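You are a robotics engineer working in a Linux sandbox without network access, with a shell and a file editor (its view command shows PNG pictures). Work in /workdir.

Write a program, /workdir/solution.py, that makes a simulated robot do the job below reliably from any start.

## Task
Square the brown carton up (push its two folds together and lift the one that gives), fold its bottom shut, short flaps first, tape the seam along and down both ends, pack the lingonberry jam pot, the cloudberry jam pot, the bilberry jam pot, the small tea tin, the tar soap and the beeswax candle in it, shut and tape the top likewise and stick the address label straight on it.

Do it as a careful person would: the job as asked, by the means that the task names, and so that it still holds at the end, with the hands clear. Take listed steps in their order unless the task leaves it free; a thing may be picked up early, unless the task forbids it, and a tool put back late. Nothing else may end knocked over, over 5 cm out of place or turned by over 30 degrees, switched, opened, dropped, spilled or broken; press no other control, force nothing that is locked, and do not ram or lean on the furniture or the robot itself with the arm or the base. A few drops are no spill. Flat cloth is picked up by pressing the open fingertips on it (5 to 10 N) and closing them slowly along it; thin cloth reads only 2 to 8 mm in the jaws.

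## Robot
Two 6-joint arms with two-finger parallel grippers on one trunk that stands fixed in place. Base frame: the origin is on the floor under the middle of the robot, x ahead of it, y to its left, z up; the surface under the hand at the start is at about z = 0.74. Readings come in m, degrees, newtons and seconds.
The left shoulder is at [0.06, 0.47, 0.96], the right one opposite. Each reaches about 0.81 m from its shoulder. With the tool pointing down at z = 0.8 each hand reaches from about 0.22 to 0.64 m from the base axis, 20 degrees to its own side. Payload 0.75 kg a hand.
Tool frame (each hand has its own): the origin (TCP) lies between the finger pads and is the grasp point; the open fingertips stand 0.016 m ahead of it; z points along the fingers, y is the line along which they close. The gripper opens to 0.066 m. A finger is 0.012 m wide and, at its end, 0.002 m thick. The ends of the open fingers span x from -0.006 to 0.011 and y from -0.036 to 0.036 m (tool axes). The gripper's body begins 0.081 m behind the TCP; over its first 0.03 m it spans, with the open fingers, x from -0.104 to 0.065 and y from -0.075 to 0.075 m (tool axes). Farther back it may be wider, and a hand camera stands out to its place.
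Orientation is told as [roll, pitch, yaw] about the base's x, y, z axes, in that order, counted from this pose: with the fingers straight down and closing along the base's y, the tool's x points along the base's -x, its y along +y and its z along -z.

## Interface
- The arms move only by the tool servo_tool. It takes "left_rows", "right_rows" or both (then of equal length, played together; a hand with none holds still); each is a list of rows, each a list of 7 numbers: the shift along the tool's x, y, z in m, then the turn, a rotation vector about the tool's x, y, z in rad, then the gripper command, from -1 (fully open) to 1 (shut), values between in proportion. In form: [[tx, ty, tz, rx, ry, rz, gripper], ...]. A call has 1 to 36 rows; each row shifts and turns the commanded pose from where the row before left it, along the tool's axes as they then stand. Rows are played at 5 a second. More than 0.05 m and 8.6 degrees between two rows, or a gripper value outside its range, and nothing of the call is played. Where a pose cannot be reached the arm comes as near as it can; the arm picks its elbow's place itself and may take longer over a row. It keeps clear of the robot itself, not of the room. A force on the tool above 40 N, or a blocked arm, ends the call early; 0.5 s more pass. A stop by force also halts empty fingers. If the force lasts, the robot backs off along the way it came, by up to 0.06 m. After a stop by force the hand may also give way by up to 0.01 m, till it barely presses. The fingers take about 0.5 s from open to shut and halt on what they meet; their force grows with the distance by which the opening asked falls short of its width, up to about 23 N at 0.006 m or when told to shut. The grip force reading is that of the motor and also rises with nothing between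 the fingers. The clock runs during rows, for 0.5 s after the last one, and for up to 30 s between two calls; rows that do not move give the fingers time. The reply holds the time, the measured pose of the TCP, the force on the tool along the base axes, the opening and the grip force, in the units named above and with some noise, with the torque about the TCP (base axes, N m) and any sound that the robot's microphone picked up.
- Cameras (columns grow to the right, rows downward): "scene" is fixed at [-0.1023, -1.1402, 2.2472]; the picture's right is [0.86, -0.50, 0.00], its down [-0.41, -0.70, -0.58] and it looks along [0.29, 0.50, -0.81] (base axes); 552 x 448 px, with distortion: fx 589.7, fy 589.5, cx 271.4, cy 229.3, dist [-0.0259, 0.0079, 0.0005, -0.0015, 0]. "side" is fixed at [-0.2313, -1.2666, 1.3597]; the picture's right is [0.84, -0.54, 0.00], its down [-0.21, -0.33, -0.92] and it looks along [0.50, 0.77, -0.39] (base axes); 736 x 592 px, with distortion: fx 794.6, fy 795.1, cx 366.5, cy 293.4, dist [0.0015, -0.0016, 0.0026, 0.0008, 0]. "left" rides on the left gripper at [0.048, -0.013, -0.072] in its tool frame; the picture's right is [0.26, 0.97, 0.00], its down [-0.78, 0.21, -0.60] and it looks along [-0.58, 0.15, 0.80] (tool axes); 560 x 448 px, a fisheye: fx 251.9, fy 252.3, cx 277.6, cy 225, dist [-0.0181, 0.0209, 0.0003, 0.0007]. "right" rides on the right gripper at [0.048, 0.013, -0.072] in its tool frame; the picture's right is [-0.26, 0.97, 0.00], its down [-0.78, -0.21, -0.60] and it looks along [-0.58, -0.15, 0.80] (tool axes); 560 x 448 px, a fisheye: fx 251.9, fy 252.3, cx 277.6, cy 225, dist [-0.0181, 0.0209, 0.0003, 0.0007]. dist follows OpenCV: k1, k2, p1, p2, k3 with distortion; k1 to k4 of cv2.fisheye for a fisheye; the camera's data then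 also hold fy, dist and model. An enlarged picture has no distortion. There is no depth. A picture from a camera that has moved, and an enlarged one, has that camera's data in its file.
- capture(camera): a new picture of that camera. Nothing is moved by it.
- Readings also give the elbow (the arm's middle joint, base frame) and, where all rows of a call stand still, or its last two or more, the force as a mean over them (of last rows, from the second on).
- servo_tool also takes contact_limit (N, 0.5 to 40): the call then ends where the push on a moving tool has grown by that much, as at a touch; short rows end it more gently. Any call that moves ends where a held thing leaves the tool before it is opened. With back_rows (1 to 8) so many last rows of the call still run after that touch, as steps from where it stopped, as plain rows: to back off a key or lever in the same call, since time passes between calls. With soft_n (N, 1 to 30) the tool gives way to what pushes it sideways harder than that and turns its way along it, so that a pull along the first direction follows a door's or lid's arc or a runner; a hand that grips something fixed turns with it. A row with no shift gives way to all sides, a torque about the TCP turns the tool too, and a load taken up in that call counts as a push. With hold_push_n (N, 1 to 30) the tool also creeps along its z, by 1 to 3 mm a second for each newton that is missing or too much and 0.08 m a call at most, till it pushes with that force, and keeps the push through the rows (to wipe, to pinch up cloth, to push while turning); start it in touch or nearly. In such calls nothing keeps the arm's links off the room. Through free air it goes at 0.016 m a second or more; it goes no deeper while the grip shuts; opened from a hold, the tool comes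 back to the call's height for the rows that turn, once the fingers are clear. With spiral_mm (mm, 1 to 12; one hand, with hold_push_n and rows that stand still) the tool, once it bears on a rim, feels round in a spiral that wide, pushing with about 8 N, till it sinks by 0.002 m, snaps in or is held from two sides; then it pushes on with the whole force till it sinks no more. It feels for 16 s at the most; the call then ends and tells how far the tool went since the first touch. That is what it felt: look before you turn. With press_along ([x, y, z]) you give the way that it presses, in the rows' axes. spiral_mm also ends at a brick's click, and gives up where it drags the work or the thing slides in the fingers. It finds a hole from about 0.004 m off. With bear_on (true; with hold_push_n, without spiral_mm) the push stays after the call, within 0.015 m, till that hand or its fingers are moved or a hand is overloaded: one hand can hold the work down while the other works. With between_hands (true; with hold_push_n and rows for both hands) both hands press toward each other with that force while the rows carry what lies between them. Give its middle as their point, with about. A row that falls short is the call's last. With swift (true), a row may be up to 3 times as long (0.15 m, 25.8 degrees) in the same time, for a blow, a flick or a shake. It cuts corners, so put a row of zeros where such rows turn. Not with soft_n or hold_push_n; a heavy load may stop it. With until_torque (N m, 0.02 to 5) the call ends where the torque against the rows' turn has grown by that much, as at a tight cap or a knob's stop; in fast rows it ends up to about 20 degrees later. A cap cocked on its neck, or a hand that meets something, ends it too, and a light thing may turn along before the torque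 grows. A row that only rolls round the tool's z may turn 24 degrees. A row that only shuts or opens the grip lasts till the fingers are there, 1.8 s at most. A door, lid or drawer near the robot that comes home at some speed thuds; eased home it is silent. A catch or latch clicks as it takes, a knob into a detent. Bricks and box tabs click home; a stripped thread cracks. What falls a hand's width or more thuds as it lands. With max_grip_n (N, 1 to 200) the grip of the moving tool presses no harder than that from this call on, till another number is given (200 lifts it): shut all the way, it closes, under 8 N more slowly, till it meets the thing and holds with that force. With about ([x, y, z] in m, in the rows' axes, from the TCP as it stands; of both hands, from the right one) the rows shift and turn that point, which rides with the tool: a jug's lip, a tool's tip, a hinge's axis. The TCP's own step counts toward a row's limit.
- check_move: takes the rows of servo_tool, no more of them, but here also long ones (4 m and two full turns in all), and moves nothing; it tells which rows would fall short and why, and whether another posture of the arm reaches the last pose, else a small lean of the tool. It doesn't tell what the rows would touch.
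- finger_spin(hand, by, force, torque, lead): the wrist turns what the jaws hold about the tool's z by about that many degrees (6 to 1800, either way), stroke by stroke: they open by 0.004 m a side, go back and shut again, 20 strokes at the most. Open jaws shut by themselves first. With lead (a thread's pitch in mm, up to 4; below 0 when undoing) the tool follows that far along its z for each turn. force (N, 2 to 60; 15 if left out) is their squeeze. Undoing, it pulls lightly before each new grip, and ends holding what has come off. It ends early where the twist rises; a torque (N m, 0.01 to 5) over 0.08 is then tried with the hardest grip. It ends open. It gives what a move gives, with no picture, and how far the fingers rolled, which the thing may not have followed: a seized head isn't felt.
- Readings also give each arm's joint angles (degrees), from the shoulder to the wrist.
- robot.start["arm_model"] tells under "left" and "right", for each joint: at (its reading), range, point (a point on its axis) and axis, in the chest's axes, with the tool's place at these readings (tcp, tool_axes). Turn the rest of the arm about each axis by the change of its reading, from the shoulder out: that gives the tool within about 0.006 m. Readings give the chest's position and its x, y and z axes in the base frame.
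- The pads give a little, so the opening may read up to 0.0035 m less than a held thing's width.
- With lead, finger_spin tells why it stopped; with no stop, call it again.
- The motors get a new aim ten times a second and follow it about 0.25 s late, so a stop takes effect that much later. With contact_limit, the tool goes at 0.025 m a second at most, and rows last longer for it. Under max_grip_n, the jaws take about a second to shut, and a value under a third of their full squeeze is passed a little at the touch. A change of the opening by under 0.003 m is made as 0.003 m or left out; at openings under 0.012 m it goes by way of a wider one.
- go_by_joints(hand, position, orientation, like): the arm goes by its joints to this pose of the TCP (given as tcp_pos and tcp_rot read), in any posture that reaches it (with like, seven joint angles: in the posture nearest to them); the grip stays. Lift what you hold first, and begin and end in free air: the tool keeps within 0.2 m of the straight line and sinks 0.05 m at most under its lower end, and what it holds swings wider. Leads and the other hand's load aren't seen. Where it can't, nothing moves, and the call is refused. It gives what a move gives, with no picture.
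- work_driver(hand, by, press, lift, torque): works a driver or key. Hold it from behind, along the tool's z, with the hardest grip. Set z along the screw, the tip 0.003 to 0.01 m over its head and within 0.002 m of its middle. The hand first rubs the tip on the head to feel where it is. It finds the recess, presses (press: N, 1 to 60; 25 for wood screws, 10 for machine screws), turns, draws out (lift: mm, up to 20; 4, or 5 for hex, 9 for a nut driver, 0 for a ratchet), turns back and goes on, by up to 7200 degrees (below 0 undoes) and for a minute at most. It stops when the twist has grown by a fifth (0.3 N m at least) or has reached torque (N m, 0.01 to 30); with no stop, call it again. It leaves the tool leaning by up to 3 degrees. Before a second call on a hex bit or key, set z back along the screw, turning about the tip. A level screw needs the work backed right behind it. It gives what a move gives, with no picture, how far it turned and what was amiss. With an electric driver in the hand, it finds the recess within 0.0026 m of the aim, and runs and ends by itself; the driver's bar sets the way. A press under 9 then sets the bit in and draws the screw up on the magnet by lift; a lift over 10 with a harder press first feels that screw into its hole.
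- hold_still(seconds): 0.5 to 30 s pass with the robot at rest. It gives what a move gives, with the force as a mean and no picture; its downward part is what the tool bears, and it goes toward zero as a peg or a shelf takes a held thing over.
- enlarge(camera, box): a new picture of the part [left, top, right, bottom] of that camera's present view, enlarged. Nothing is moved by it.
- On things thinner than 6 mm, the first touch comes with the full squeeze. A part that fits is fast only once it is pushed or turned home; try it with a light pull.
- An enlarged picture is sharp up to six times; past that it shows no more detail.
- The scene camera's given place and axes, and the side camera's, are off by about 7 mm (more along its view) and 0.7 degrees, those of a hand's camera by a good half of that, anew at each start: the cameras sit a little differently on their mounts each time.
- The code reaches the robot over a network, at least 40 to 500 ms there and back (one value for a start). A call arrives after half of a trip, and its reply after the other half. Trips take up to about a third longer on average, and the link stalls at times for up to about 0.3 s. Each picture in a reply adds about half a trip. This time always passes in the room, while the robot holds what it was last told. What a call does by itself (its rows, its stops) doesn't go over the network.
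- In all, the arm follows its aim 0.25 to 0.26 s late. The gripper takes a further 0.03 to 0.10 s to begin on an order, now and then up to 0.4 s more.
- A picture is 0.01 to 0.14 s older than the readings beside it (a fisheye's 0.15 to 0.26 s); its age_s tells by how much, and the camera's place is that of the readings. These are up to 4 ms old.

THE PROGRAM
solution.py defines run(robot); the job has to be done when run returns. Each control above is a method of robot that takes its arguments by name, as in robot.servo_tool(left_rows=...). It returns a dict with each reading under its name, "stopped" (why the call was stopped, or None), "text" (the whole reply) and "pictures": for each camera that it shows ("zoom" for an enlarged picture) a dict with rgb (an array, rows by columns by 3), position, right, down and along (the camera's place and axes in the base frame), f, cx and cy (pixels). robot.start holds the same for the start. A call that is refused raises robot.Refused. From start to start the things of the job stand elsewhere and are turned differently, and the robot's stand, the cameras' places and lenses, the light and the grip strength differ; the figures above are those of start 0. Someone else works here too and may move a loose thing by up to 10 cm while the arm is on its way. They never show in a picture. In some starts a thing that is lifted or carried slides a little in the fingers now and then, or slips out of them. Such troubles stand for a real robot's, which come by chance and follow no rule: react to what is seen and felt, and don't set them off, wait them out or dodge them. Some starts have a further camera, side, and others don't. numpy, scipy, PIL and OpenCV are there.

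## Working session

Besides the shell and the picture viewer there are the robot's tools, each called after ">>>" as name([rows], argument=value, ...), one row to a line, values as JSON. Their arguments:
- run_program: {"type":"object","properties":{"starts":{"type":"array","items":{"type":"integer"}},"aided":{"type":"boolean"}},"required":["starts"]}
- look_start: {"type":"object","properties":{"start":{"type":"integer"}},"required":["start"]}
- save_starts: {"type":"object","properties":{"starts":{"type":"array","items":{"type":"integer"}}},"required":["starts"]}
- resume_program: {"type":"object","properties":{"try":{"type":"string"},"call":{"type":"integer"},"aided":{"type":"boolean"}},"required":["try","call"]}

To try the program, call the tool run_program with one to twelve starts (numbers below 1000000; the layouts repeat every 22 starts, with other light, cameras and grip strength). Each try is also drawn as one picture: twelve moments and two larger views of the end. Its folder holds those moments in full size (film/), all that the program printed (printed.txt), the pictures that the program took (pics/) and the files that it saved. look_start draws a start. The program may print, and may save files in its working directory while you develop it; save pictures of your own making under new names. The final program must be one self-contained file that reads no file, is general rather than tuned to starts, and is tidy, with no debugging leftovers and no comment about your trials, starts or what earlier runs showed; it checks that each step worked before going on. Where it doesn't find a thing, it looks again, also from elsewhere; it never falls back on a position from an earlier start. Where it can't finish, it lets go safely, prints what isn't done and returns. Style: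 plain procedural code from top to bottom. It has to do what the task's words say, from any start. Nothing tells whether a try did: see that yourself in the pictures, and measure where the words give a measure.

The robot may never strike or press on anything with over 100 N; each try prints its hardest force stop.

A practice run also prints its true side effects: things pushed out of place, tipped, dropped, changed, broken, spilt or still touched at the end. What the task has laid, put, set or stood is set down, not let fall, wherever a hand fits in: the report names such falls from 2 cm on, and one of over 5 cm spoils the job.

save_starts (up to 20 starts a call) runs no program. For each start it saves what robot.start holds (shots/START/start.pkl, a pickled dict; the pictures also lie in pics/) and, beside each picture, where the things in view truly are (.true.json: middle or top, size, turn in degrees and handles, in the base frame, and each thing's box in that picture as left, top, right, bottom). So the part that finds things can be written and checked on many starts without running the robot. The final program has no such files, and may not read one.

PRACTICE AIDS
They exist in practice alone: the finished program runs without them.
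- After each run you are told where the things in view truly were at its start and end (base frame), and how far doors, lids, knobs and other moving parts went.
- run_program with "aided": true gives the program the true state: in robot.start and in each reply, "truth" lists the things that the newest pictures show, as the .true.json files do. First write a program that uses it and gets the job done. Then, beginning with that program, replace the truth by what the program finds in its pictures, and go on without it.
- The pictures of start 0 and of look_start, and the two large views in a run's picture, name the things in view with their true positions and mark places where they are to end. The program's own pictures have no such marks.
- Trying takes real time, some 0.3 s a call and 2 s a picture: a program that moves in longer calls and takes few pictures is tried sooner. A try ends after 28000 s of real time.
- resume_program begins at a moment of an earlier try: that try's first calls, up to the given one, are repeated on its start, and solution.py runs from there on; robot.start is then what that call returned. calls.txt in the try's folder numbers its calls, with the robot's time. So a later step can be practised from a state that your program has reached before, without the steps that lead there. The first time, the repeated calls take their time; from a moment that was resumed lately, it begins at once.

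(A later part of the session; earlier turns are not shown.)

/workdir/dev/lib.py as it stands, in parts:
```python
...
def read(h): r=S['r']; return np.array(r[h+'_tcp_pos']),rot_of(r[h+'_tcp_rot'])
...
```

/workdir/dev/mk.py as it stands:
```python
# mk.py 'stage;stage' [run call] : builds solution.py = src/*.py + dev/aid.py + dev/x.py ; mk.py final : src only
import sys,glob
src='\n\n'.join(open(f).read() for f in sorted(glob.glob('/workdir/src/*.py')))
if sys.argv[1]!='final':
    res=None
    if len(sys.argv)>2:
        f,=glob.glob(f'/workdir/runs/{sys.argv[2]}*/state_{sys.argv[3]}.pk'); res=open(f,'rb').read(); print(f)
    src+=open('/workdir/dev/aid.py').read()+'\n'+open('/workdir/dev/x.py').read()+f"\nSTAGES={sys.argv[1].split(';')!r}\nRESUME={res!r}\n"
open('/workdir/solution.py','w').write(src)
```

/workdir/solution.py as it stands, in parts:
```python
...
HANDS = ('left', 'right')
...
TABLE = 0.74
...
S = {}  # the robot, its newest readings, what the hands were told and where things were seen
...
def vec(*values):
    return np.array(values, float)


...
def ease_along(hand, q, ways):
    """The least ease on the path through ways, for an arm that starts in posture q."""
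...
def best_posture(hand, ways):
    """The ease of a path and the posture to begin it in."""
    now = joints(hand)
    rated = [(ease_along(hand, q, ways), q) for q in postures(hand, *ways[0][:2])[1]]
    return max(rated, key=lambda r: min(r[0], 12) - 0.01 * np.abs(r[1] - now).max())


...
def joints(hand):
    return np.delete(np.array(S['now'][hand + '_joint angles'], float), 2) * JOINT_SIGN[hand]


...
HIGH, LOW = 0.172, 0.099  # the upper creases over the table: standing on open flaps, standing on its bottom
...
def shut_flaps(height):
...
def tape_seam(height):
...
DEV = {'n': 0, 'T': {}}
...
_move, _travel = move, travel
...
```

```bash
    """A hand and a path that take a good to the first of the spots that will do."""
    centre, az = S['goods'][name]
    picks = {(h, t): grasps(h, name, centre, az, t, 0.012)[:4] for t in (0, 15, 30) for h in HANDS}
    for spot in spots:
        plans = []
        for (hand, tilt), options in picks.items():
            puts = grasps(hand, name, spot, None, tilt, 0.012) if options else []
            plans += [(min(a[0], b[0]) + 0.2 * max(a[0], b[0]) - 0.0003 * tilt - 0.001 * steps_for(a[1], b[1], 1, 20), hand, a[1], b[1])
                      for a in options for b in puts]
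        for _, hand, first, last in sorted(plans, key=lambda plan: -plan[0])[:25]:
            if usable(spot, azimuth(last[1][:, 1]) - 90):
                path = carry_path(name, first, last)
                if best_posture(hand, [raised(first, 0.12)] + path)[0] > 1:
                    return hand, path
    return None


def park(hand):
    """Take a hand out of the other one's way."""
    pose = (SHOULDER[hand] + vec(0.3, -0.15 if hand == 'left' else 0.0, 0.1), STRAIGHT_DOWN, OPEN)
    if np.linalg.norm(tool(hand)[0] - pose[0]) > 0.03:
        travel(hand, pose)


def pick_up(hand, name, path):
    """Look at a good from close by and grip it. Tells whether it is in the hand."""
    park('left' if hand == 'right' else 'right')
    before, before_az = S['goods'][name]
    p, R = path[0]
    travel(hand, (p * vec(1, 1, 0) + 0.97 * Z, R, OPEN), *path)
    go(hand, (p + 0.07 * Z, R))
    find_good(hand, name)
    centre, az = S['goods'].get(name, (None, None))
    if centre is None or np.linalg.norm(centre - before) > 0.03 or (name == SOAP and abs(wrap(az - before_az, 180)) > 20):
        lift_off(hand)
        return False
    pose = (p + centre - before, turn(Z, wrap(az - before_az, 180) if name == SOAP else 0) @ R)
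    go(hand, raised(pose, 0.04))
    trim(hand)
    go(hand, pose, speed=0.08)
    set_grip(hand, SHUT, rest=5)
    if abs(gap(hand) - GOODS[name][1]) < 0.007:
        return True
    set_grip(hand, OPEN)
    lift_off(hand)
    return False


def holding(hand, name):
    return abs(gap(hand) - GOODS[name][1]) < 0.007


def shift_good(name, spots, usable=lambda centre, az: True):
    """Try to set a good down at another spot on the table."""
    plan = plan_shift(name, spots, usable)
    if plan is None:
        raise GiveUp(f'no way to move the {name}')
    hand, path = plan
    if not pick_up(hand, name, path):
        return
    put = path[-1]
    if go(hand, *path[1:-1], raised(put, 0.02), speed=0.13) and holding(hand, name):
        trim(hand)
        go(hand, put, speed=0.05)
        S['goods'][name] = (put[0] * vec(1, 1, 0) + TABLE * Z, azimuth(put[1][:, 1]) - 90)
    set_grip(hand, OPEN, rest=3)
    lift_off(hand, 0.07)
    find_good(hand, name)
    lift_off(hand, 0.1)


def free_spots(name, keep_out=()):
    """The places on the table where a good could stand with room for the fingers."""
    spots = S['table']
    spots = spots[clearance(spots, obstacles(but=name)) > 0.052]
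    return spots[clearance(spots, keep_out) > 0.028] if len(keep_out) else spots


def work_area():
    """What the hands and the carton sweep over till the box is packed."""
    (O, az), (P, pop_az), (W, box_az) = S['carton'], S['pop place'], S['box place']
    zones = [block(O + s * (P - O) + 0.075 * heading(az + s * wrap(pop_az - az)), az + s * wrap(pop_az - az), 0.19, 0.13, 0, 1)
             for s in np.linspace(0.2, 1, 5)]
    zones += [block(P + 0.055 * heading(pop_az), pop_az, 0.325, 0.085, 0, 1), block(W, box_az, LONG + 0.04, SHORT + 0.05, 0, 1),
              block(W - 0.07 * heading(box_az + 90), box_az, 0.085, 0.32, 0, 1)]
    return zones


def clear_work_area():
    for _ in range(14):
        zones = work_area()
        blocking = [name for name, (centre, _) in S['goods'].items() if clearance(centre[None], zones)[0] < 0.018]
        if not blocking:
            return
        for name in sorted(blocking, key=lambda n: -S['goods'][n][0][1]):
            spots = free_spots(name, zones)
            room = np.minimum(clearance(spots, obstacles(but=name)), 0.08)
            order = np.argsort(np.linalg.norm(spots - S['goods'][name][0], axis=1) - 3 * room)
            spots = spots[np.r_[order[:6], order[6::6]]]
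            if plan_shift(name, spots):
                shift_good(name, spots)
                break
        else:
            break
    raise GiveUp('the goods could not be moved out of the way')


# ---------------------------------------------------------------- packing

SLOTS = dict(zip(GOODS, ((1, -1), (-1, -1), (1, 1), (-1, 1), (0, -1), (0, 1))))  # along and across the box


def packing_hold(name):
    """The lean that lifts the hand's camera bracket over the flaps, and how deep the fingers reach down the good."""
    return (28, -0.004) if name == SOAP else (12, 0.003)


def plan_packing(name, centre, az):
    """The right hand's path that takes a good into its slot. The hand rolls to reach into the corners."""
    c, box_az = S['box']
    e, f = axes_of(box_az)
    (along, across), (tilt, depth) = SLOTS[name], packing_hold(name)
    hold = GOODS[name][0] - depth
    level = pointing(box_az + 90 * across, 90 - tilt)
    R = turn(f, -20 * along) @ level
    slot = c + 0.048 * along * e + 0.034 * across * f + (0.022 + 0.94 * hold if along else 0.013 + hold) * Z
    entry = slot * vec(1, 1, 0) - 0.008 * across * f - 0.008 * along * e + (TABLE + LOW + FLAP + 0.025 + hold) * Z
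    for _, first in grasps('right', name, centre, az, tilt, depth)[:8]:
        top = (first[0] * vec(1, 1, 0) + entry[2] * Z, first[1])
        a0 = azimuth(first[1][:, 1]) - 90
        for swing in sorted(wrap(box_az + 90 * across - a0) + vec(0, -360, 360), key=abs)[:2]:
            way = [(top[0] + s * (entry - top[0]), pointing(a0 + s * swing, 90 - tilt)) for s in (0.25, 0.5, 0.75, 1)]
            path = [first, top, *way, (entry, R), (entry * vec(1, 1, 0) + (slot[2] + 0.03) * Z, R), (slot, R)]
            if best_posture('right', path)[0] > 1:
                return path
    return None


def pack_good(name, path):
    if not pick_up('right', name, path):
        return
    if go('right', *path[1:-2], speed=0.15) and holding('right', name):
        trim('right', free=Z)
        go('right', path[-2], speed=0.1)
        trim('right')
        go('right', path[-1], speed=0.05)
        set_grip('right', grip_for(GOODS[name][1] + 0.01), rest=3)
        peek(LOW)
        go('right', path[-2], raised(path[-3], 0.02), speed=0.1)
        del S['goods'][name]
    set_grip('right', OPEN, rest=0)


def pack():
    for name in GOODS:
        for _ in range(6):
            if name not in S['goods']:
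                break
            path = plan_packing(name, *S['goods'][name])
            if path:
                pack_good(name, path)
                find_box(LOW, 'packing')
                continue
            spots = free_spots(name, [block(*S['box'], LONG + 0.05, SHORT + 0.08, 0, 1)])
            spots = spots[np.argsort(np.linalg.norm(spots[:, :2] - vec(0.34, 0.03), axis=1))[:40]]
            shift_good(name, spots, lambda centre, az: plan_packing(name, centre, az) is not None)
        else:
            raise GiveUp(f'the {name} is not packed')


def choose_places():
    """Where the carton is popped open and where the box stands: within both arms' reach and clear of the gun."""
    edge, gun_y = S['table'][:, 0].min() - 0.035, S['gun'][0][1]
    S['pop place'] = (vec(max(0.43, edge + 0.15), max(-0.22, gun_y + 0.39), TABLE), -84.0)
    S['box place'] = (vec(np.clip(edge + 0.115, 0.365, 0.41), -0.16, TABLE), -12.0)
E
cat > dev/x.py <<'E'
OFFS={0:(0,-.035),1:(0,0),2:(-.05,.03),3:(0,0),4:(-.02,.08),5:(-.045,-.04),6:(.0,.13),7:(-.045,-.09),8:(0,0),9:(.03,.1),10:(.03,-.07),11:(0,.15),12:(.05,.15),13:(0,-.1),14:(.01,.1),15:(.02,-.1),16:(.04,.04),17:(-.02,.07),18:(.05,.15),19:(-.01,.02),20:(-.02,.02),21:(-.01,-.03)}
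def flat(t): return vec(*t['centre'][:2],TABLE)
def peek(height): snap(S['box'][0]+height*Z,0.4)
SURVEY=(('left',0.34,0.28,90),('left',0.42,0.18,72),('left',0.33,0.04,90),('right',0.34,-0.8,90),('right',0.42,-0.62,72),('right',0.34,-0.5,90),('right',0.42,-0.27,72),('right',0.34,-0.17,90))
def survey():
    for h,x,y,pitch in SURVEY:
        travel(h,(vec(x,y,1.05),pointing(0,pitch))); call('capture',camera=h)
    park('left'); park('right'); call('capture',camera='scene')
    T=DEV['T']
    if 'red tape gun' not in T or 'brown carton' not in T:
        for y in (-0.7,-0.55,-0.3,-0.15): snap(vec(0.48,y,0.77),0.25)
    S['goods']={n:(flat(T[n]),T[n]['yaw']) for n in GOODS}
    S['gun']=(flat(T['red tape gun']),T['red tape gun']['yaw']); S['label']=(flat(T['address label']),T['address label']['yaw']+90)
    S['carton']=(flat(T['brown carton']),T['brown carton']['yaw'])
    dx=np.clip(S['label'][0][0]-0.605,-.05,.05); dy=np.clip((S['label'][0][1]+0.02+S['gun'][0][1]+0.66)/2,-.1,.15)
    S['sheet']=(vec(0.7+dx,-0.36+dy,TABLE),0.)
    S['table']=np.array([(x,y,TABLE) for x in np.arange(0.25+dx+0.035,0.72,0.015) for y in np.arange(-0.9+dy,0.29+dy-0.035,0.015)])
    choose_places(); log('places',S['pop place'],S['box place'],'gun',S['gun'],'carton',S['carton'])
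def find_good(hand,name):
    call('capture',camera=hand)
    if name not in DEV['last']: snap(S['goods'][name][0]+0.03*Z,0.15)
    t=DEV['T'][name]; log('  ',name,t['centre'],t['yaw'],'tilt',t.get('tilt'),name in DEV['last']); S['goods'][name]=(flat(t),t['yaw'])
def find_gun():
    call('capture',camera='right')
    if 'red tape gun' not in DEV['last']: snap(S['gun'][0],0.2)
    t=DEV['T']['red tape gun']; S['gun']=(flat(t),t['yaw']); log('   gun',t['centre'],t['yaw'],t['tilt'])
def look_at(hand,target,az,pitch,distance):
    R=pointing(az,pitch); travel(hand,(target-distance*R[:,2],R,OPEN)); return call('capture',camera=hand)
def find_carton():
    O,az=S['carton']; m=O+0.075*heading(az)
    travel('right',(vec(m[0]-0.02,m[1],1.03),pointing(0),OPEN)); call('capture',camera='right'); call('capture',camera='scene'); snap(O,0.4)
    t=DEV['T']['brown carton']; S['carton']=(flat(t),t['yaw']); log('   carton',S['carton'])
def find_tube():
    O,az=S['carton']; look_at('right',O+0.08*Z,az+140,45,0.28); call('capture',camera='scene'); snap(O+0.07*Z,0.4)
    t=DEV['T']['brown carton']; S['carton']=(flat(t),t['yaw']); S['wall angle']=DEV['T']['right wall']['now']
def find_box(height,state):
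    c,az=S['box']; P=c+(height-0.01)*Z
    if state in('open','taped'): look_at('left',P,az-90,52,0.26)
    if state!='packing': look_at('right',P,az+90,52,0.26)
    else: call('capture',camera='right')
    if state in('left','held'): call('capture',camera='left')
    if state!='packing': call('capture',camera='scene')
    snap(P,0.4); T=DEV['T']; t=T['brown carton']; k=T['back wall']
    c=(flat(t)+flat(k))/2; az=wrap(t['yaw'],180); S['box']=(c,az); log('   box',state,c.round(3),az)
def centre_roller(height):
    call('capture',camera='left'); c,az=S['box']; a,b=roller_place(height); snap(c+a*heading(az)+(height+0.07)*Z,0.3,('scene','side'))
    t=DEV['last'].get('red tape gun')
    if t:
        y=(vec(*t['centre'])-c)@heading(az+90)-0.1415*np.cos(np.radians(t['tilt'])); S['roller offset']-=y
        log('   true lateral %.0f tilt %d -> offset %.0f'%(y*1000,t['tilt'],S['roller offset']*1000))
def place_carton():
    for _ in range(5):
        find_carton(); (O,az),(P,paz)=S['carton'],S['pop place']
        if np.linalg.norm(O-P)<0.02 and abs(wrap(az-paz))<8: return
        drag_flat_carton(P,paz)
    raise GiveUp('drag')
def sq():
    pop_open(); snap(S['carton'][0],0.4); fold_over(); find_tube()
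def st(): stand_up(*S['box place'])
def flip():
    find_box(HIGH,'taped'); c,az=S['box']; turn_over(float(np.clip(c[1]-S['gun'][0][1]-0.42,-0.03,0.08))); find_box(LOW,'open')
def rebox():
    (c,az),(W,waz)=S['box'],S['box place']
    if np.linalg.norm(c-W)>0.02 or abs(az-waz)>6: park('left'); set_box(W,waz,LOW); find_box(LOW,'open')
E
cat > dev/dry.py <<'E'
# dry run of solution.py with an ideal robot (no physics): catches code errors and joint limits
import sys,os,numpy as np,tempfile,pickle,time
sys.path.insert(0,'/workdir/dev'); import geo
src=open('/workdir/solution.py').read(); os.chdir(tempfile.mkdtemp())
for start in sys.argv[1:] or ['11']:
    G={}; exec(src,G); S=G['S']; out=[]
    class Robot:
        class Refused(Exception): pass
        def __init__(s):
            s.start=pickle.load(open(f'/workdir/shots/{start}/start.pkl','rb')); T=geo.truth(start)
            if 'brown carton' not in T:
                t=T['brown carton inside']; T['brown carton']=dict(name='brown carton',yaw=t['yaw'],centre=np.array(t['top'])+0.042*G['heading'](t['yaw']+90))
            T.setdefault('red tape gun',dict(name='red tape gun',centre=[0.48,T['address label']['centre'][1]-0.66,0.77],yaw=float(np.random.RandomState(int(start)).uniform(-25,25))))
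            s.start['truth']=list(T.values()); s.poses=[]
        def reply(s): return dict(S['now'],text='t:',stopped=None,pictures={},truth=None)
        def put(s,r,h,p,R,q):
            r[h+'_tcp_pos']=p; r[h+'_tcp_rot']=G['Rotation'].from_matrix(R@G['STRAIGHT_DOWN']).as_euler('xyz',degrees=True); r[h+'_joint angles']=np.insert(q*G['JOINT_SIGN'][h],2,0)
        def servo_tool(s,left_rows=None,right_rows=None,**k):
            r=s.reply()
            for h,rows in (('left',left_rows),('right',right_rows)):
                if rows:
                    p,R=G['tool'](h); q=G['joints'](h)
                    for w in rows:
                        assert np.linalg.norm(w[:3])<=0.0501 and np.degrees(np.linalg.norm(w[3:6]))<=8.61 and abs(w[6])<=1
                        p=p+R@w[:3]; R=R@G['spin'](w[3:6]); q=min((q+G['wrap'](o-q) for o in G['postures'](h,p,R)[1]),key=lambda o:np.abs(o-q).sum())
                    s.put(r,h,p,R,q); r['t']=r['t']+0.2*len(rows)/(2 if left_rows and right_rows else 1); r[h+'_finger_gap']=0.047 if w[6]>0 else 0.066
            r['t']+=0.8
            return r
        def go_by_joints(s,hand,position,orientation,like):
            r=s.reply(); r[hand+'_tcp_pos']=position; r[hand+'_tcp_rot']=orientation; r[hand+'_joint angles']=like; r['t']+=2.5; return r
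        def __getattr__(s,n): return lambda **k: s.reply()
    exec('''
def snap(*a,**k): pass
def find_good(h,n): pass
def find_gun(): pass
def find_carton(): pass
def find_tube():
    O,az=S['carton']; look_at('right',O+0.08*Z,az+140,45,0.28); S['wall angle']=87
def find_box(height,state):
    c,az=S['box']; P=c+(height-0.01)*Z
    if state in('open','taped'): look_at('left',P,az-90,52,0.26)
    if state!='packing': look_at('right',P,az+90,52,0.26)
def centre_roller(h): pass
_drag=drag_flat_carton
def drag_flat_carton(P,az):
    _drag(P,az); S['carton']=(P,S['carton'][1]+np.clip(az-S['carton'][1],-50,50))
_sg=shift_good
def shift_good(n,*a):
    b=S['goods'][n][0]; _sg(n,*a); log('MOVE',n[:5],b[:2].round(2),S['goods'][n][0][:2].round(2))
''',G)
    if os.path.exists('/workdir/dev/dryx.py'): exec(open('/workdir/dev/dryx.py').read(),G)
    G['log']=lambda *a: out.append(' '.join(map(str,a)))
    t0=time.time(); G['run'](Robot())
    keep=[l.strip() for l in out if os.environ.get('V') or any(w in l for w in('LOW','GAVE','Trace','MOVE','== end'))]
    print(start,'cpu %.0f'%(time.time()-t0),('\n' if os.environ.get('V') else ' | ').join(keep))
E
ALL='survey;clear_work_area;place_carton;sq;st;shut_flaps(HIGH);tape_seam(HIGH);flip;rebox;pack;rebox;shut_flaps(LOW);tape_seam(LOW)'; echo "$ALL" > dev/ALL; python3 dev/mk.py "$ALL"; python3 dev/dry.py 11 13 2
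```

```text
GAVE UP pack no way to move the lingonberry jam pot
11 cpu 1 MOVE cloud [0.36 0.08] [0.32 0.27] | MOVE beesw [0.45 0.04] [0.41 0.27] | LOW EASE (travel) -2 left look_at:1019 | LOW EASE (travel) -5 left fold_near_and_left_flaps:683 | LOW EASE -2 left travel:203 | LOW EASE -1 left fold_near_and_left_flaps:690 | LOW EASE -5 left fold_near_and_left_flaps:691 | LOW EASE -5 left fold_near_and_left_flaps:695 | LOW EASE (travel) -2 left look_at:1019 | LOW EASE -2 left travel:203 | LOW EASE -0 right both:878 | LOW EASE -0 right both:878 | GAVE UP no way to move the lingonberry jam pot | ==== end 201 t405 19:52:52
GAVE UP pack no way to move the lingonberry jam pot
13 cpu 1 MOVE cloud [0.39 0.06] [0.39 0.13] | MOVE beesw [0.32 0.06] [0.29 0.05] | MOVE bilbe [0.5  0.04] [0.54 0.05] | MOVE lingo [ 0.5  -0.06] [ 0.53 -0.02] | MOVE tar s [ 0.39 -0.23] [ 0.63 -0.26] | MOVE small [ 0.55 -0.23] [ 0.63 -0.37] | LOW EASE (travel) -3 right turn_over:886 | LOW EASE -3 right both:878 | LOW EASE -3 right both:878 | LOW EASE -2 right both:878 | LOW EASE -2 right both:878 | LOW EASE -2 left both:878 | LOW EASE -2 left turn_over:899 | LOW EASE (travel) -0 left look_at:1019 | GAVE UP no way to move the lingonberry jam pot | ==== end 244 t492 19:52:53
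GAVE UP pack no way to move the lingonberry jam pot
2 cpu 17 MOVE beesw [0.42 0.08] [0.49 0.12] | MOVE small [0.3  0.04] [0.28 0.04] | MOVE bilbe [ 0.38 -0.03] [0.28 0.15] | MOVE cloud [ 0.34 -0.11] [0.59 0.12] | MOVE lingo [ 0.54 -0.13] [ 0.59 -0.14] | LOW EASE (travel) -3 right turn_over:886 | LOW EASE -3 right both:878 | LOW EASE -3 right both:878 | LOW EASE -2 right both:878 | LOW EASE -2 right both:878 | GAVE UP no way to move the lingonberry jam pot | ==== end 240 t486 19:53:10
```

```bash
cd /workdir; wc -l src/* solution.py; cat > dev/scan.py <<'E'
import sys,re,numpy as np,io,contextlib,os
src=open('/workdir/dev/dry.py').read()
os.system("cd /workdir; python3 dev/mk.py 'survey;fake;st;shut_flaps(HIGH);tape_seam(HIGH);flip;fake;shut_flaps(LOW);tape_seam(LOW)' >/dev/null")
import itertools
for x,y,az in itertools.product(*eval(sys.argv[1])):
    open('/workdir/dev/dryx.py','w').write(f'''
def fake():
    S['box place']=S['box']=(vec({x},{y},TABLE),{az}.); S['carton']=(vec(0.44,-0.2,TABLE),-84.); S['wall angle']=87
def move(left=None,right=None,**k):
    for h,w in zip(HANDS,(left,right)):
        if w: note(h,ease_along(h,joints(h),[S['aim'][h]]+list(w)))
    return _move(left,right,**k)
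def travel(h,*w): note(h,best_posture(h,w)[0]); _travel(h,*w)
EZ={{}}
def note(h,e):
    n=[f.name for f in traceback.extract_stack() if f.name not in('go','shift','set_grip','note','move','travel','both','settle_gun','lift_off')][-1]
    k=n[:13]+':'+h[0]+DEV['stage'][:0]; EZ[k]=min(EZ.get(k,99),e)
''')
    sys.argv[1:]=[sys.argv[1]]; a=sys.argv[:]; sys.argv=['x','1']; G={}
    with contextlib.redirect_stdout(io.StringIO()): exec(src,G)
    sys.argv=a; print(x,y,az,' '.join(f'{k}={v:.0f}' for k,v in G['G']['EZ'].items() if v<6))
os.remove('/workdir/dev/dryx.py')
E
python3 dev/scan.py '((0.365,0.41),(-0.16,-0.12,-0.08),(0,-12,-24))'
```

```text
  216 src/a_motion.py
  263 src/c_goods.py
  238 src/d_carton.py
  138 src/e_tape.py
   57 src/f_flip.py
 1058 solution.py
 1970 total
0.365 -0.16 0 tape_seam:r=5 press_on_wall:r=5 turn_over:l=4 turn_over:r=1
0.365 -0.16 -12 look_at:l=-0 fold_near_and:l=-2 turn_over:l=-2 turn_over:r=-3
0.365 -0.16 -24 look_at:l=-19 fold_near_and:l=-22 turn_over:l=-19 turn_over:r=-14
0.365 -0.12 0 turn_over:r=5
0.365 -0.12 -12 turn_over:l=4 turn_over:r=-3
0.365 -0.12 -24 look_at:l=-8 fold_near_and:l=-12 turn_over:l=-8 turn_over:r=-12
0.365 -0.08 0 
0.365 -0.08 -12 turn_over:r=-2
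0.365 -0.08 -24 look_at:l=3 fold_near_and:l=0 turn_over:l=2 turn_over:r=-9
0.41 -0.16 0 look_at:l=1 fold_near_and:l=4 tape_seam:r=-1 press_on_wall:r=3 turn_over:l=-2 turn_over:r=1
0.41 -0.16 -12 look_at:l=-14 fold_near_and:l=-14 turn_over:l=-11 turn_over:r=4
0.41 -0.16 -24 look_at:l=-34 fold_near_and:l=-39 turn_over:l=-34 turn_over:r=-7
0.41 -0.12 0 tape_seam:r=3 turn_over:l=4 turn_over:r=6
0.41 -0.12 -12 look_at:l=-0 fold_near_and:l=-5 turn_over:l=-2 turn_over:r=4
0.41 -0.12 -24 look_at:l=-24 fold_near_and:l=-27 turn_over:l=-24 turn_over:r=-6
0.41 -0.08 0 tape_seam:r=3
0.41 -0.08 -12 fold_near_and:l=5 turn_over:l=3 turn_over:r=5
0.41 -0.08 -24 look_at:l=-14 fold_near_and:l=-16 turn_over:l=-14 turn_over:r=-4
```

```bash
cd /workdir && ls && wc -l src/*.py dev/*.py && cat dev/ALL
```

```text
dev
pics
runs
shots
solution.py
src
start0
v
  216 src/a_motion.py
  263 src/c_goods.py
  238 src/d_carton.py
  138 src/e_tape.py
   57 src/f_flip.py
   70 dev/aid.py
   11 dev/build.py
   28 dev/carve.py
   28 dev/coll.py
   55 dev/dry.py
   30 dev/e.py
   18 dev/e_close.py
   35 dev/e_flip.py
   44 dev/e_hold.py
   19 dev/e_overfold.py
   23 dev/e_short.py
   20 dev/e_stand.py
   25 dev/e_tip2.py
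   72 dev/flaps.py
   46 dev/geo.py
  172 dev/lib.py
    9 dev/mk.py
   19 dev/mont.py
   22 dev/scan.py
   28 dev/t1.py
   24 dev/t2.py
   25 dev/t3.py
   20 dev/t4.py
   15 dev/t5.py
   11 dev/t6.py
   14 dev/tab.py
    9 dev/tab2.py
   10 dev/tv.py
   64 dev/x.py
 1878 total
survey;clear_work_area;place_carton;sq;st;shut_flaps(HIGH);tape_seam(HIGH);flip;rebox;pack;rebox;shut_flaps(LOW);tape_seam(LOW)
```

```bash
cd /workdir && cat src/a_motion.py
```

```text
"""Squares up a flat carton, seals its bottom, packs it, seals its top and labels it."""
import cv2
import numpy as np
from scipy.spatial.transform import Rotation

X, Y, Z = np.eye(3)
HANDS = ('left', 'right')
OPEN, SHUT = -1.0, 1.0
TABLE = 0.74
STRAIGHT_DOWN = np.diag([-1.0, 1.0, -1.0])
SHOULDER = {'left': np.array([0.06, 0.47, 0.96]), 'right': np.array([0.06, -0.47, 0.96])}
UPPER_ARM, FOREARM, WRIST_TO_TCP = 0.3058, 0.3, 0.1997
JOINT_LOW = np.array([-175, -100, -5, -172, -100, -172])
JOINT_HIGH = np.array([175, 68, 160, 172, 122, 172])
JOINT_SIGN = {'left': np.array([-1, 1, 1, -1, 1, -1]), 'right': np.ones(6)}

S = {}  # the robot, its newest readings, what the hands were told and where things were seen


class GiveUp(Exception):
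    """A step could not be done."""


# ---------------------------------------------------------------- geometry

def vec(*values):
    return np.array(values, float)


def unit(v):
    return v / np.linalg.norm(v)


def heading(az):
    return vec(np.cos(np.radians(az)), np.sin(np.radians(az)), 0)


def azimuth(v):
    return float(np.degrees(np.arctan2(v[1], v[0])))


def wrap(angle, period=360):
    return (angle + period / 2) % period - period / 2


def spin(rotvec):
    return cv2.Rodrigues(np.asarray(rotvec, float))[0]


def rotvec_of(R):
    return Rotation.from_matrix(R).as_rotvec()


def turn(axis, degrees):
    return spin(unit(axis) * np.radians(degrees))


def pointing(az, pitch=90, roll=0):
    """Tool axes for fingers that point to az, pitch below level. Roll 0 has the hand's camera below them."""
    return turn(Z, az) @ turn(Y, pitch - 90) @ STRAIGHT_DOWN @ turn(Z, -roll)


def grip_for(gap):
    return float(np.clip(1 - gap / 0.033, OPEN, SHUT))


def between(a, b, steps):
    """The poses from a (left out) to b."""
    rv = rotvec_of(a[1].T @ b[1])
    return [(a[0] + (b[0] - a[0]) * k / steps, a[1] @ spin(rv * k / steps)) for k in range(1, steps + 1)]


def steps_for(a, b, length, degrees):
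    angle = np.degrees(np.linalg.norm(rotvec_of(a[1].T @ b[1])))
    return max(1, int(np.ceil(max(np.linalg.norm(b[0] - a[0]) / length, angle / degrees) - 1e-6)))


# ---------------------------------------------------------------- the arms

def postures(hand, p, R):
    """The wrist's distance from the shoulder and the two sets of joint angles that reach a pose."""
    w = p - WRIST_TO_TCP * R[:, 2] - SHOULDER[hand]
    reach = np.linalg.norm(w)
    m = np.clip(reach, 0.05, UPPER_ARM + FOREARM - 1e-4)
    rise = np.arctan2(w[2], np.hypot(w[0], w[1]))
    lift = np.degrees(rise + np.arccos((UPPER_ARM ** 2 + m * m - FOREARM ** 2) / (2 * UPPER_ARM * m)))
    slope = np.degrees(np.arccos((FOREARM ** 2 + m * m - UPPER_ARM ** 2) / (2 * FOREARM * m)) - rise)
    M = (turn(Z, azimuth(w)) @ turn(Y, slope)).T @ R
    bend = np.degrees(np.arccos(np.clip(M[0, 2], -1, 1)))
    twist = np.degrees(np.arctan2(M[1, 2], -M[2, 2]))
    N = (turn(X, twist) @ turn(Y, bend)).T @ M
    roll = np.degrees(np.arctan2(N[2, 1], N[1, 1]))
    arm = [azimuth(w), 78.8 - lift, slope + 11.2 + lift]
    return reach, [vec(*arm, twist, bend, roll), vec(*arm, wrap(twist + 180), -bend, wrap(roll + 180))]


def ease(reach, q):
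    """How far a posture is from the joints' ends, full stretch and a straight wrist, in about degrees."""
    return min((0.6 - reach) * 500, np.min(q - JOINT_LOW), np.min(JOINT_HIGH - q), abs(q[4]) - 6)


def ease_along(hand, q, ways):
    """The least ease on the path through ways, for an arm that starts in posture q."""
    least = 90.0
    for a, b in zip([ways[0]] + list(ways), ways):
        for p, R in between(a, b, steps_for(a, b, 0.04, 10)):
            reach, options = postures(hand, p, R)
            q = min((q + wrap(o - q) for o in options), key=lambda o: np.abs(o - q).sum())
            least = min(least, ease(reach, q))
    return least


def best_posture(hand, ways):
    """The ease of a path and the posture to begin it in."""
    now = joints(hand)
    rated = [(ease_along(hand, q, ways), q) for q in postures(hand, *ways[0][:2])[1]]
    return max(rated, key=lambda r: min(r[0], 12) - 0.01 * np.abs(r[1] - now).max())


def call(name, **args):
    reply = getattr(S['robot'], name)(**args)
    if 'left_tcp_pos' in reply:
        S['now'] = reply
    S['heard'] += ' '.join(line for line in reply['text'].split('\n') if line.startswith('heard'))
    return reply


def joints(hand):
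    return np.delete(np.array(S['now'][hand + '_joint angles'], float), 2) * JOINT_SIGN[hand]


def tool(hand):
    """The pose that the tool is read at."""
    R = Rotation.from_euler('xyz', S['now'][hand + '_tcp_rot'], degrees=True).as_matrix()
    return np.array(S['now'][hand + '_tcp_pos'], float), R @ STRAIGHT_DOWN


def gap(hand):
    return S['now'][hand + '_finger_gap']


def reset_aim(hand, p, R):
    S['aim'][hand] = S['told'][hand] = (p, R)
    S['bias'][hand] = np.zeros(6)


def move(left=None, right=None, speed=0.15, rate=38, rest=1, **options):
    """Lead the hands through lists of (position, axes[, grip]). Tells whether they were not stopped."""
    ways = {h: w for h, w in zip(HANDS, (left, right)) if w}
    rows = {h: [] for h in ways}
    for i in range(max(map(len, ways.values()))):
        goals = {}
        for h, w in ways.items():
            p, R, *grip = w[min(i, len(w) - 1)]
            S['aim'][h] = (p, R)
            S['grip'][h] = grip[0] if grip else S['grip'][h]
            goals[h] = (p + S['bias'][h][:3], spin(S['bias'][h][3:]) @ R)
        steps = max(steps_for(S['told'][h], goals[h], speed / 5, rate / 5) for h in ways)
        for h in ways:
            for p, R in between(S['told'][h], goals[h], steps):
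                p0, R0 = S['told'][h]
                rows[h].append([*map(float, R0.T @ (p - p0)), *map(float, rotvec_of(R0.T @ R)), S['grip'][h]])
                S['told'][h] = (p, R)
    for h in ways:
        rows[h] += [[0.0] * 6 + [S['grip'][h]]] * rest
    for i in range(0, max(map(len, rows.values())), 36):
        reply = call('servo_tool', **{h + '_rows': r[i:i + 36] for h, r in rows.items()}, **options)
        if reply['stopped'] or 'out of reach' in reply['text']:
            for h in ways:
                reset_aim(h, *tool(h))
            return False
    return True


def go(hand, *ways, **options):
    return move(**{hand: list(ways)}, **options)


def shift(hand, *offsets, **options):
    """Move the aim by offsets, each counted from where it is now."""
    p, R = S['aim'][hand]
    return go(hand, *[(p + d, R) for d in offsets], **options)


def set_grip(hand, grip, rest=4):
    return go(hand, (*S['aim'][hand], grip), rest=rest)


def trim(hand, free=None, gain=0.85):
    """The joints are soft: from now on, ask for as much more as the tool fell short, except along free."""
    (p, R), (q, Q) = S['aim'][hand], tool(hand)
    short = p - q
    if free is not None:
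        short -= free * (short @ free)
    S['bias'][hand] = S['bias'][hand] + gain * np.r_[short, rotvec_of(R @ Q.T)]


def travel(hand, *ways):
    """Go through free air to the first of ways, in the posture that suits all of them."""
    q = best_posture(hand, ways)[1]
    p, R = ways[0][:2]
    if len(ways[0]) > 2 and ways[0][2] != S['grip'][hand]:
        set_grip(hand, ways[0][2], rest=0)
    rpy = Rotation.from_matrix(R @ STRAIGHT_DOWN).as_euler('xyz', degrees=True)
    try:
        call('go_by_joints', hand=hand, position=p.tolist(), orientation=rpy.tolist(),
             like=np.insert(q * JOINT_SIGN[hand], 2, 0).tolist())
    except S['robot'].Refused:
        raise GiveUp(f'the {hand} arm finds no way')
    reset_aim(hand, p, R)


def begin(robot):
    S.update(robot=robot, now=robot.start, heard='', aim={}, told={}, bias={}, grip={h: OPEN for h in HANDS})
    for hand in HANDS:
        reset_aim(hand, *tool(hand))
```

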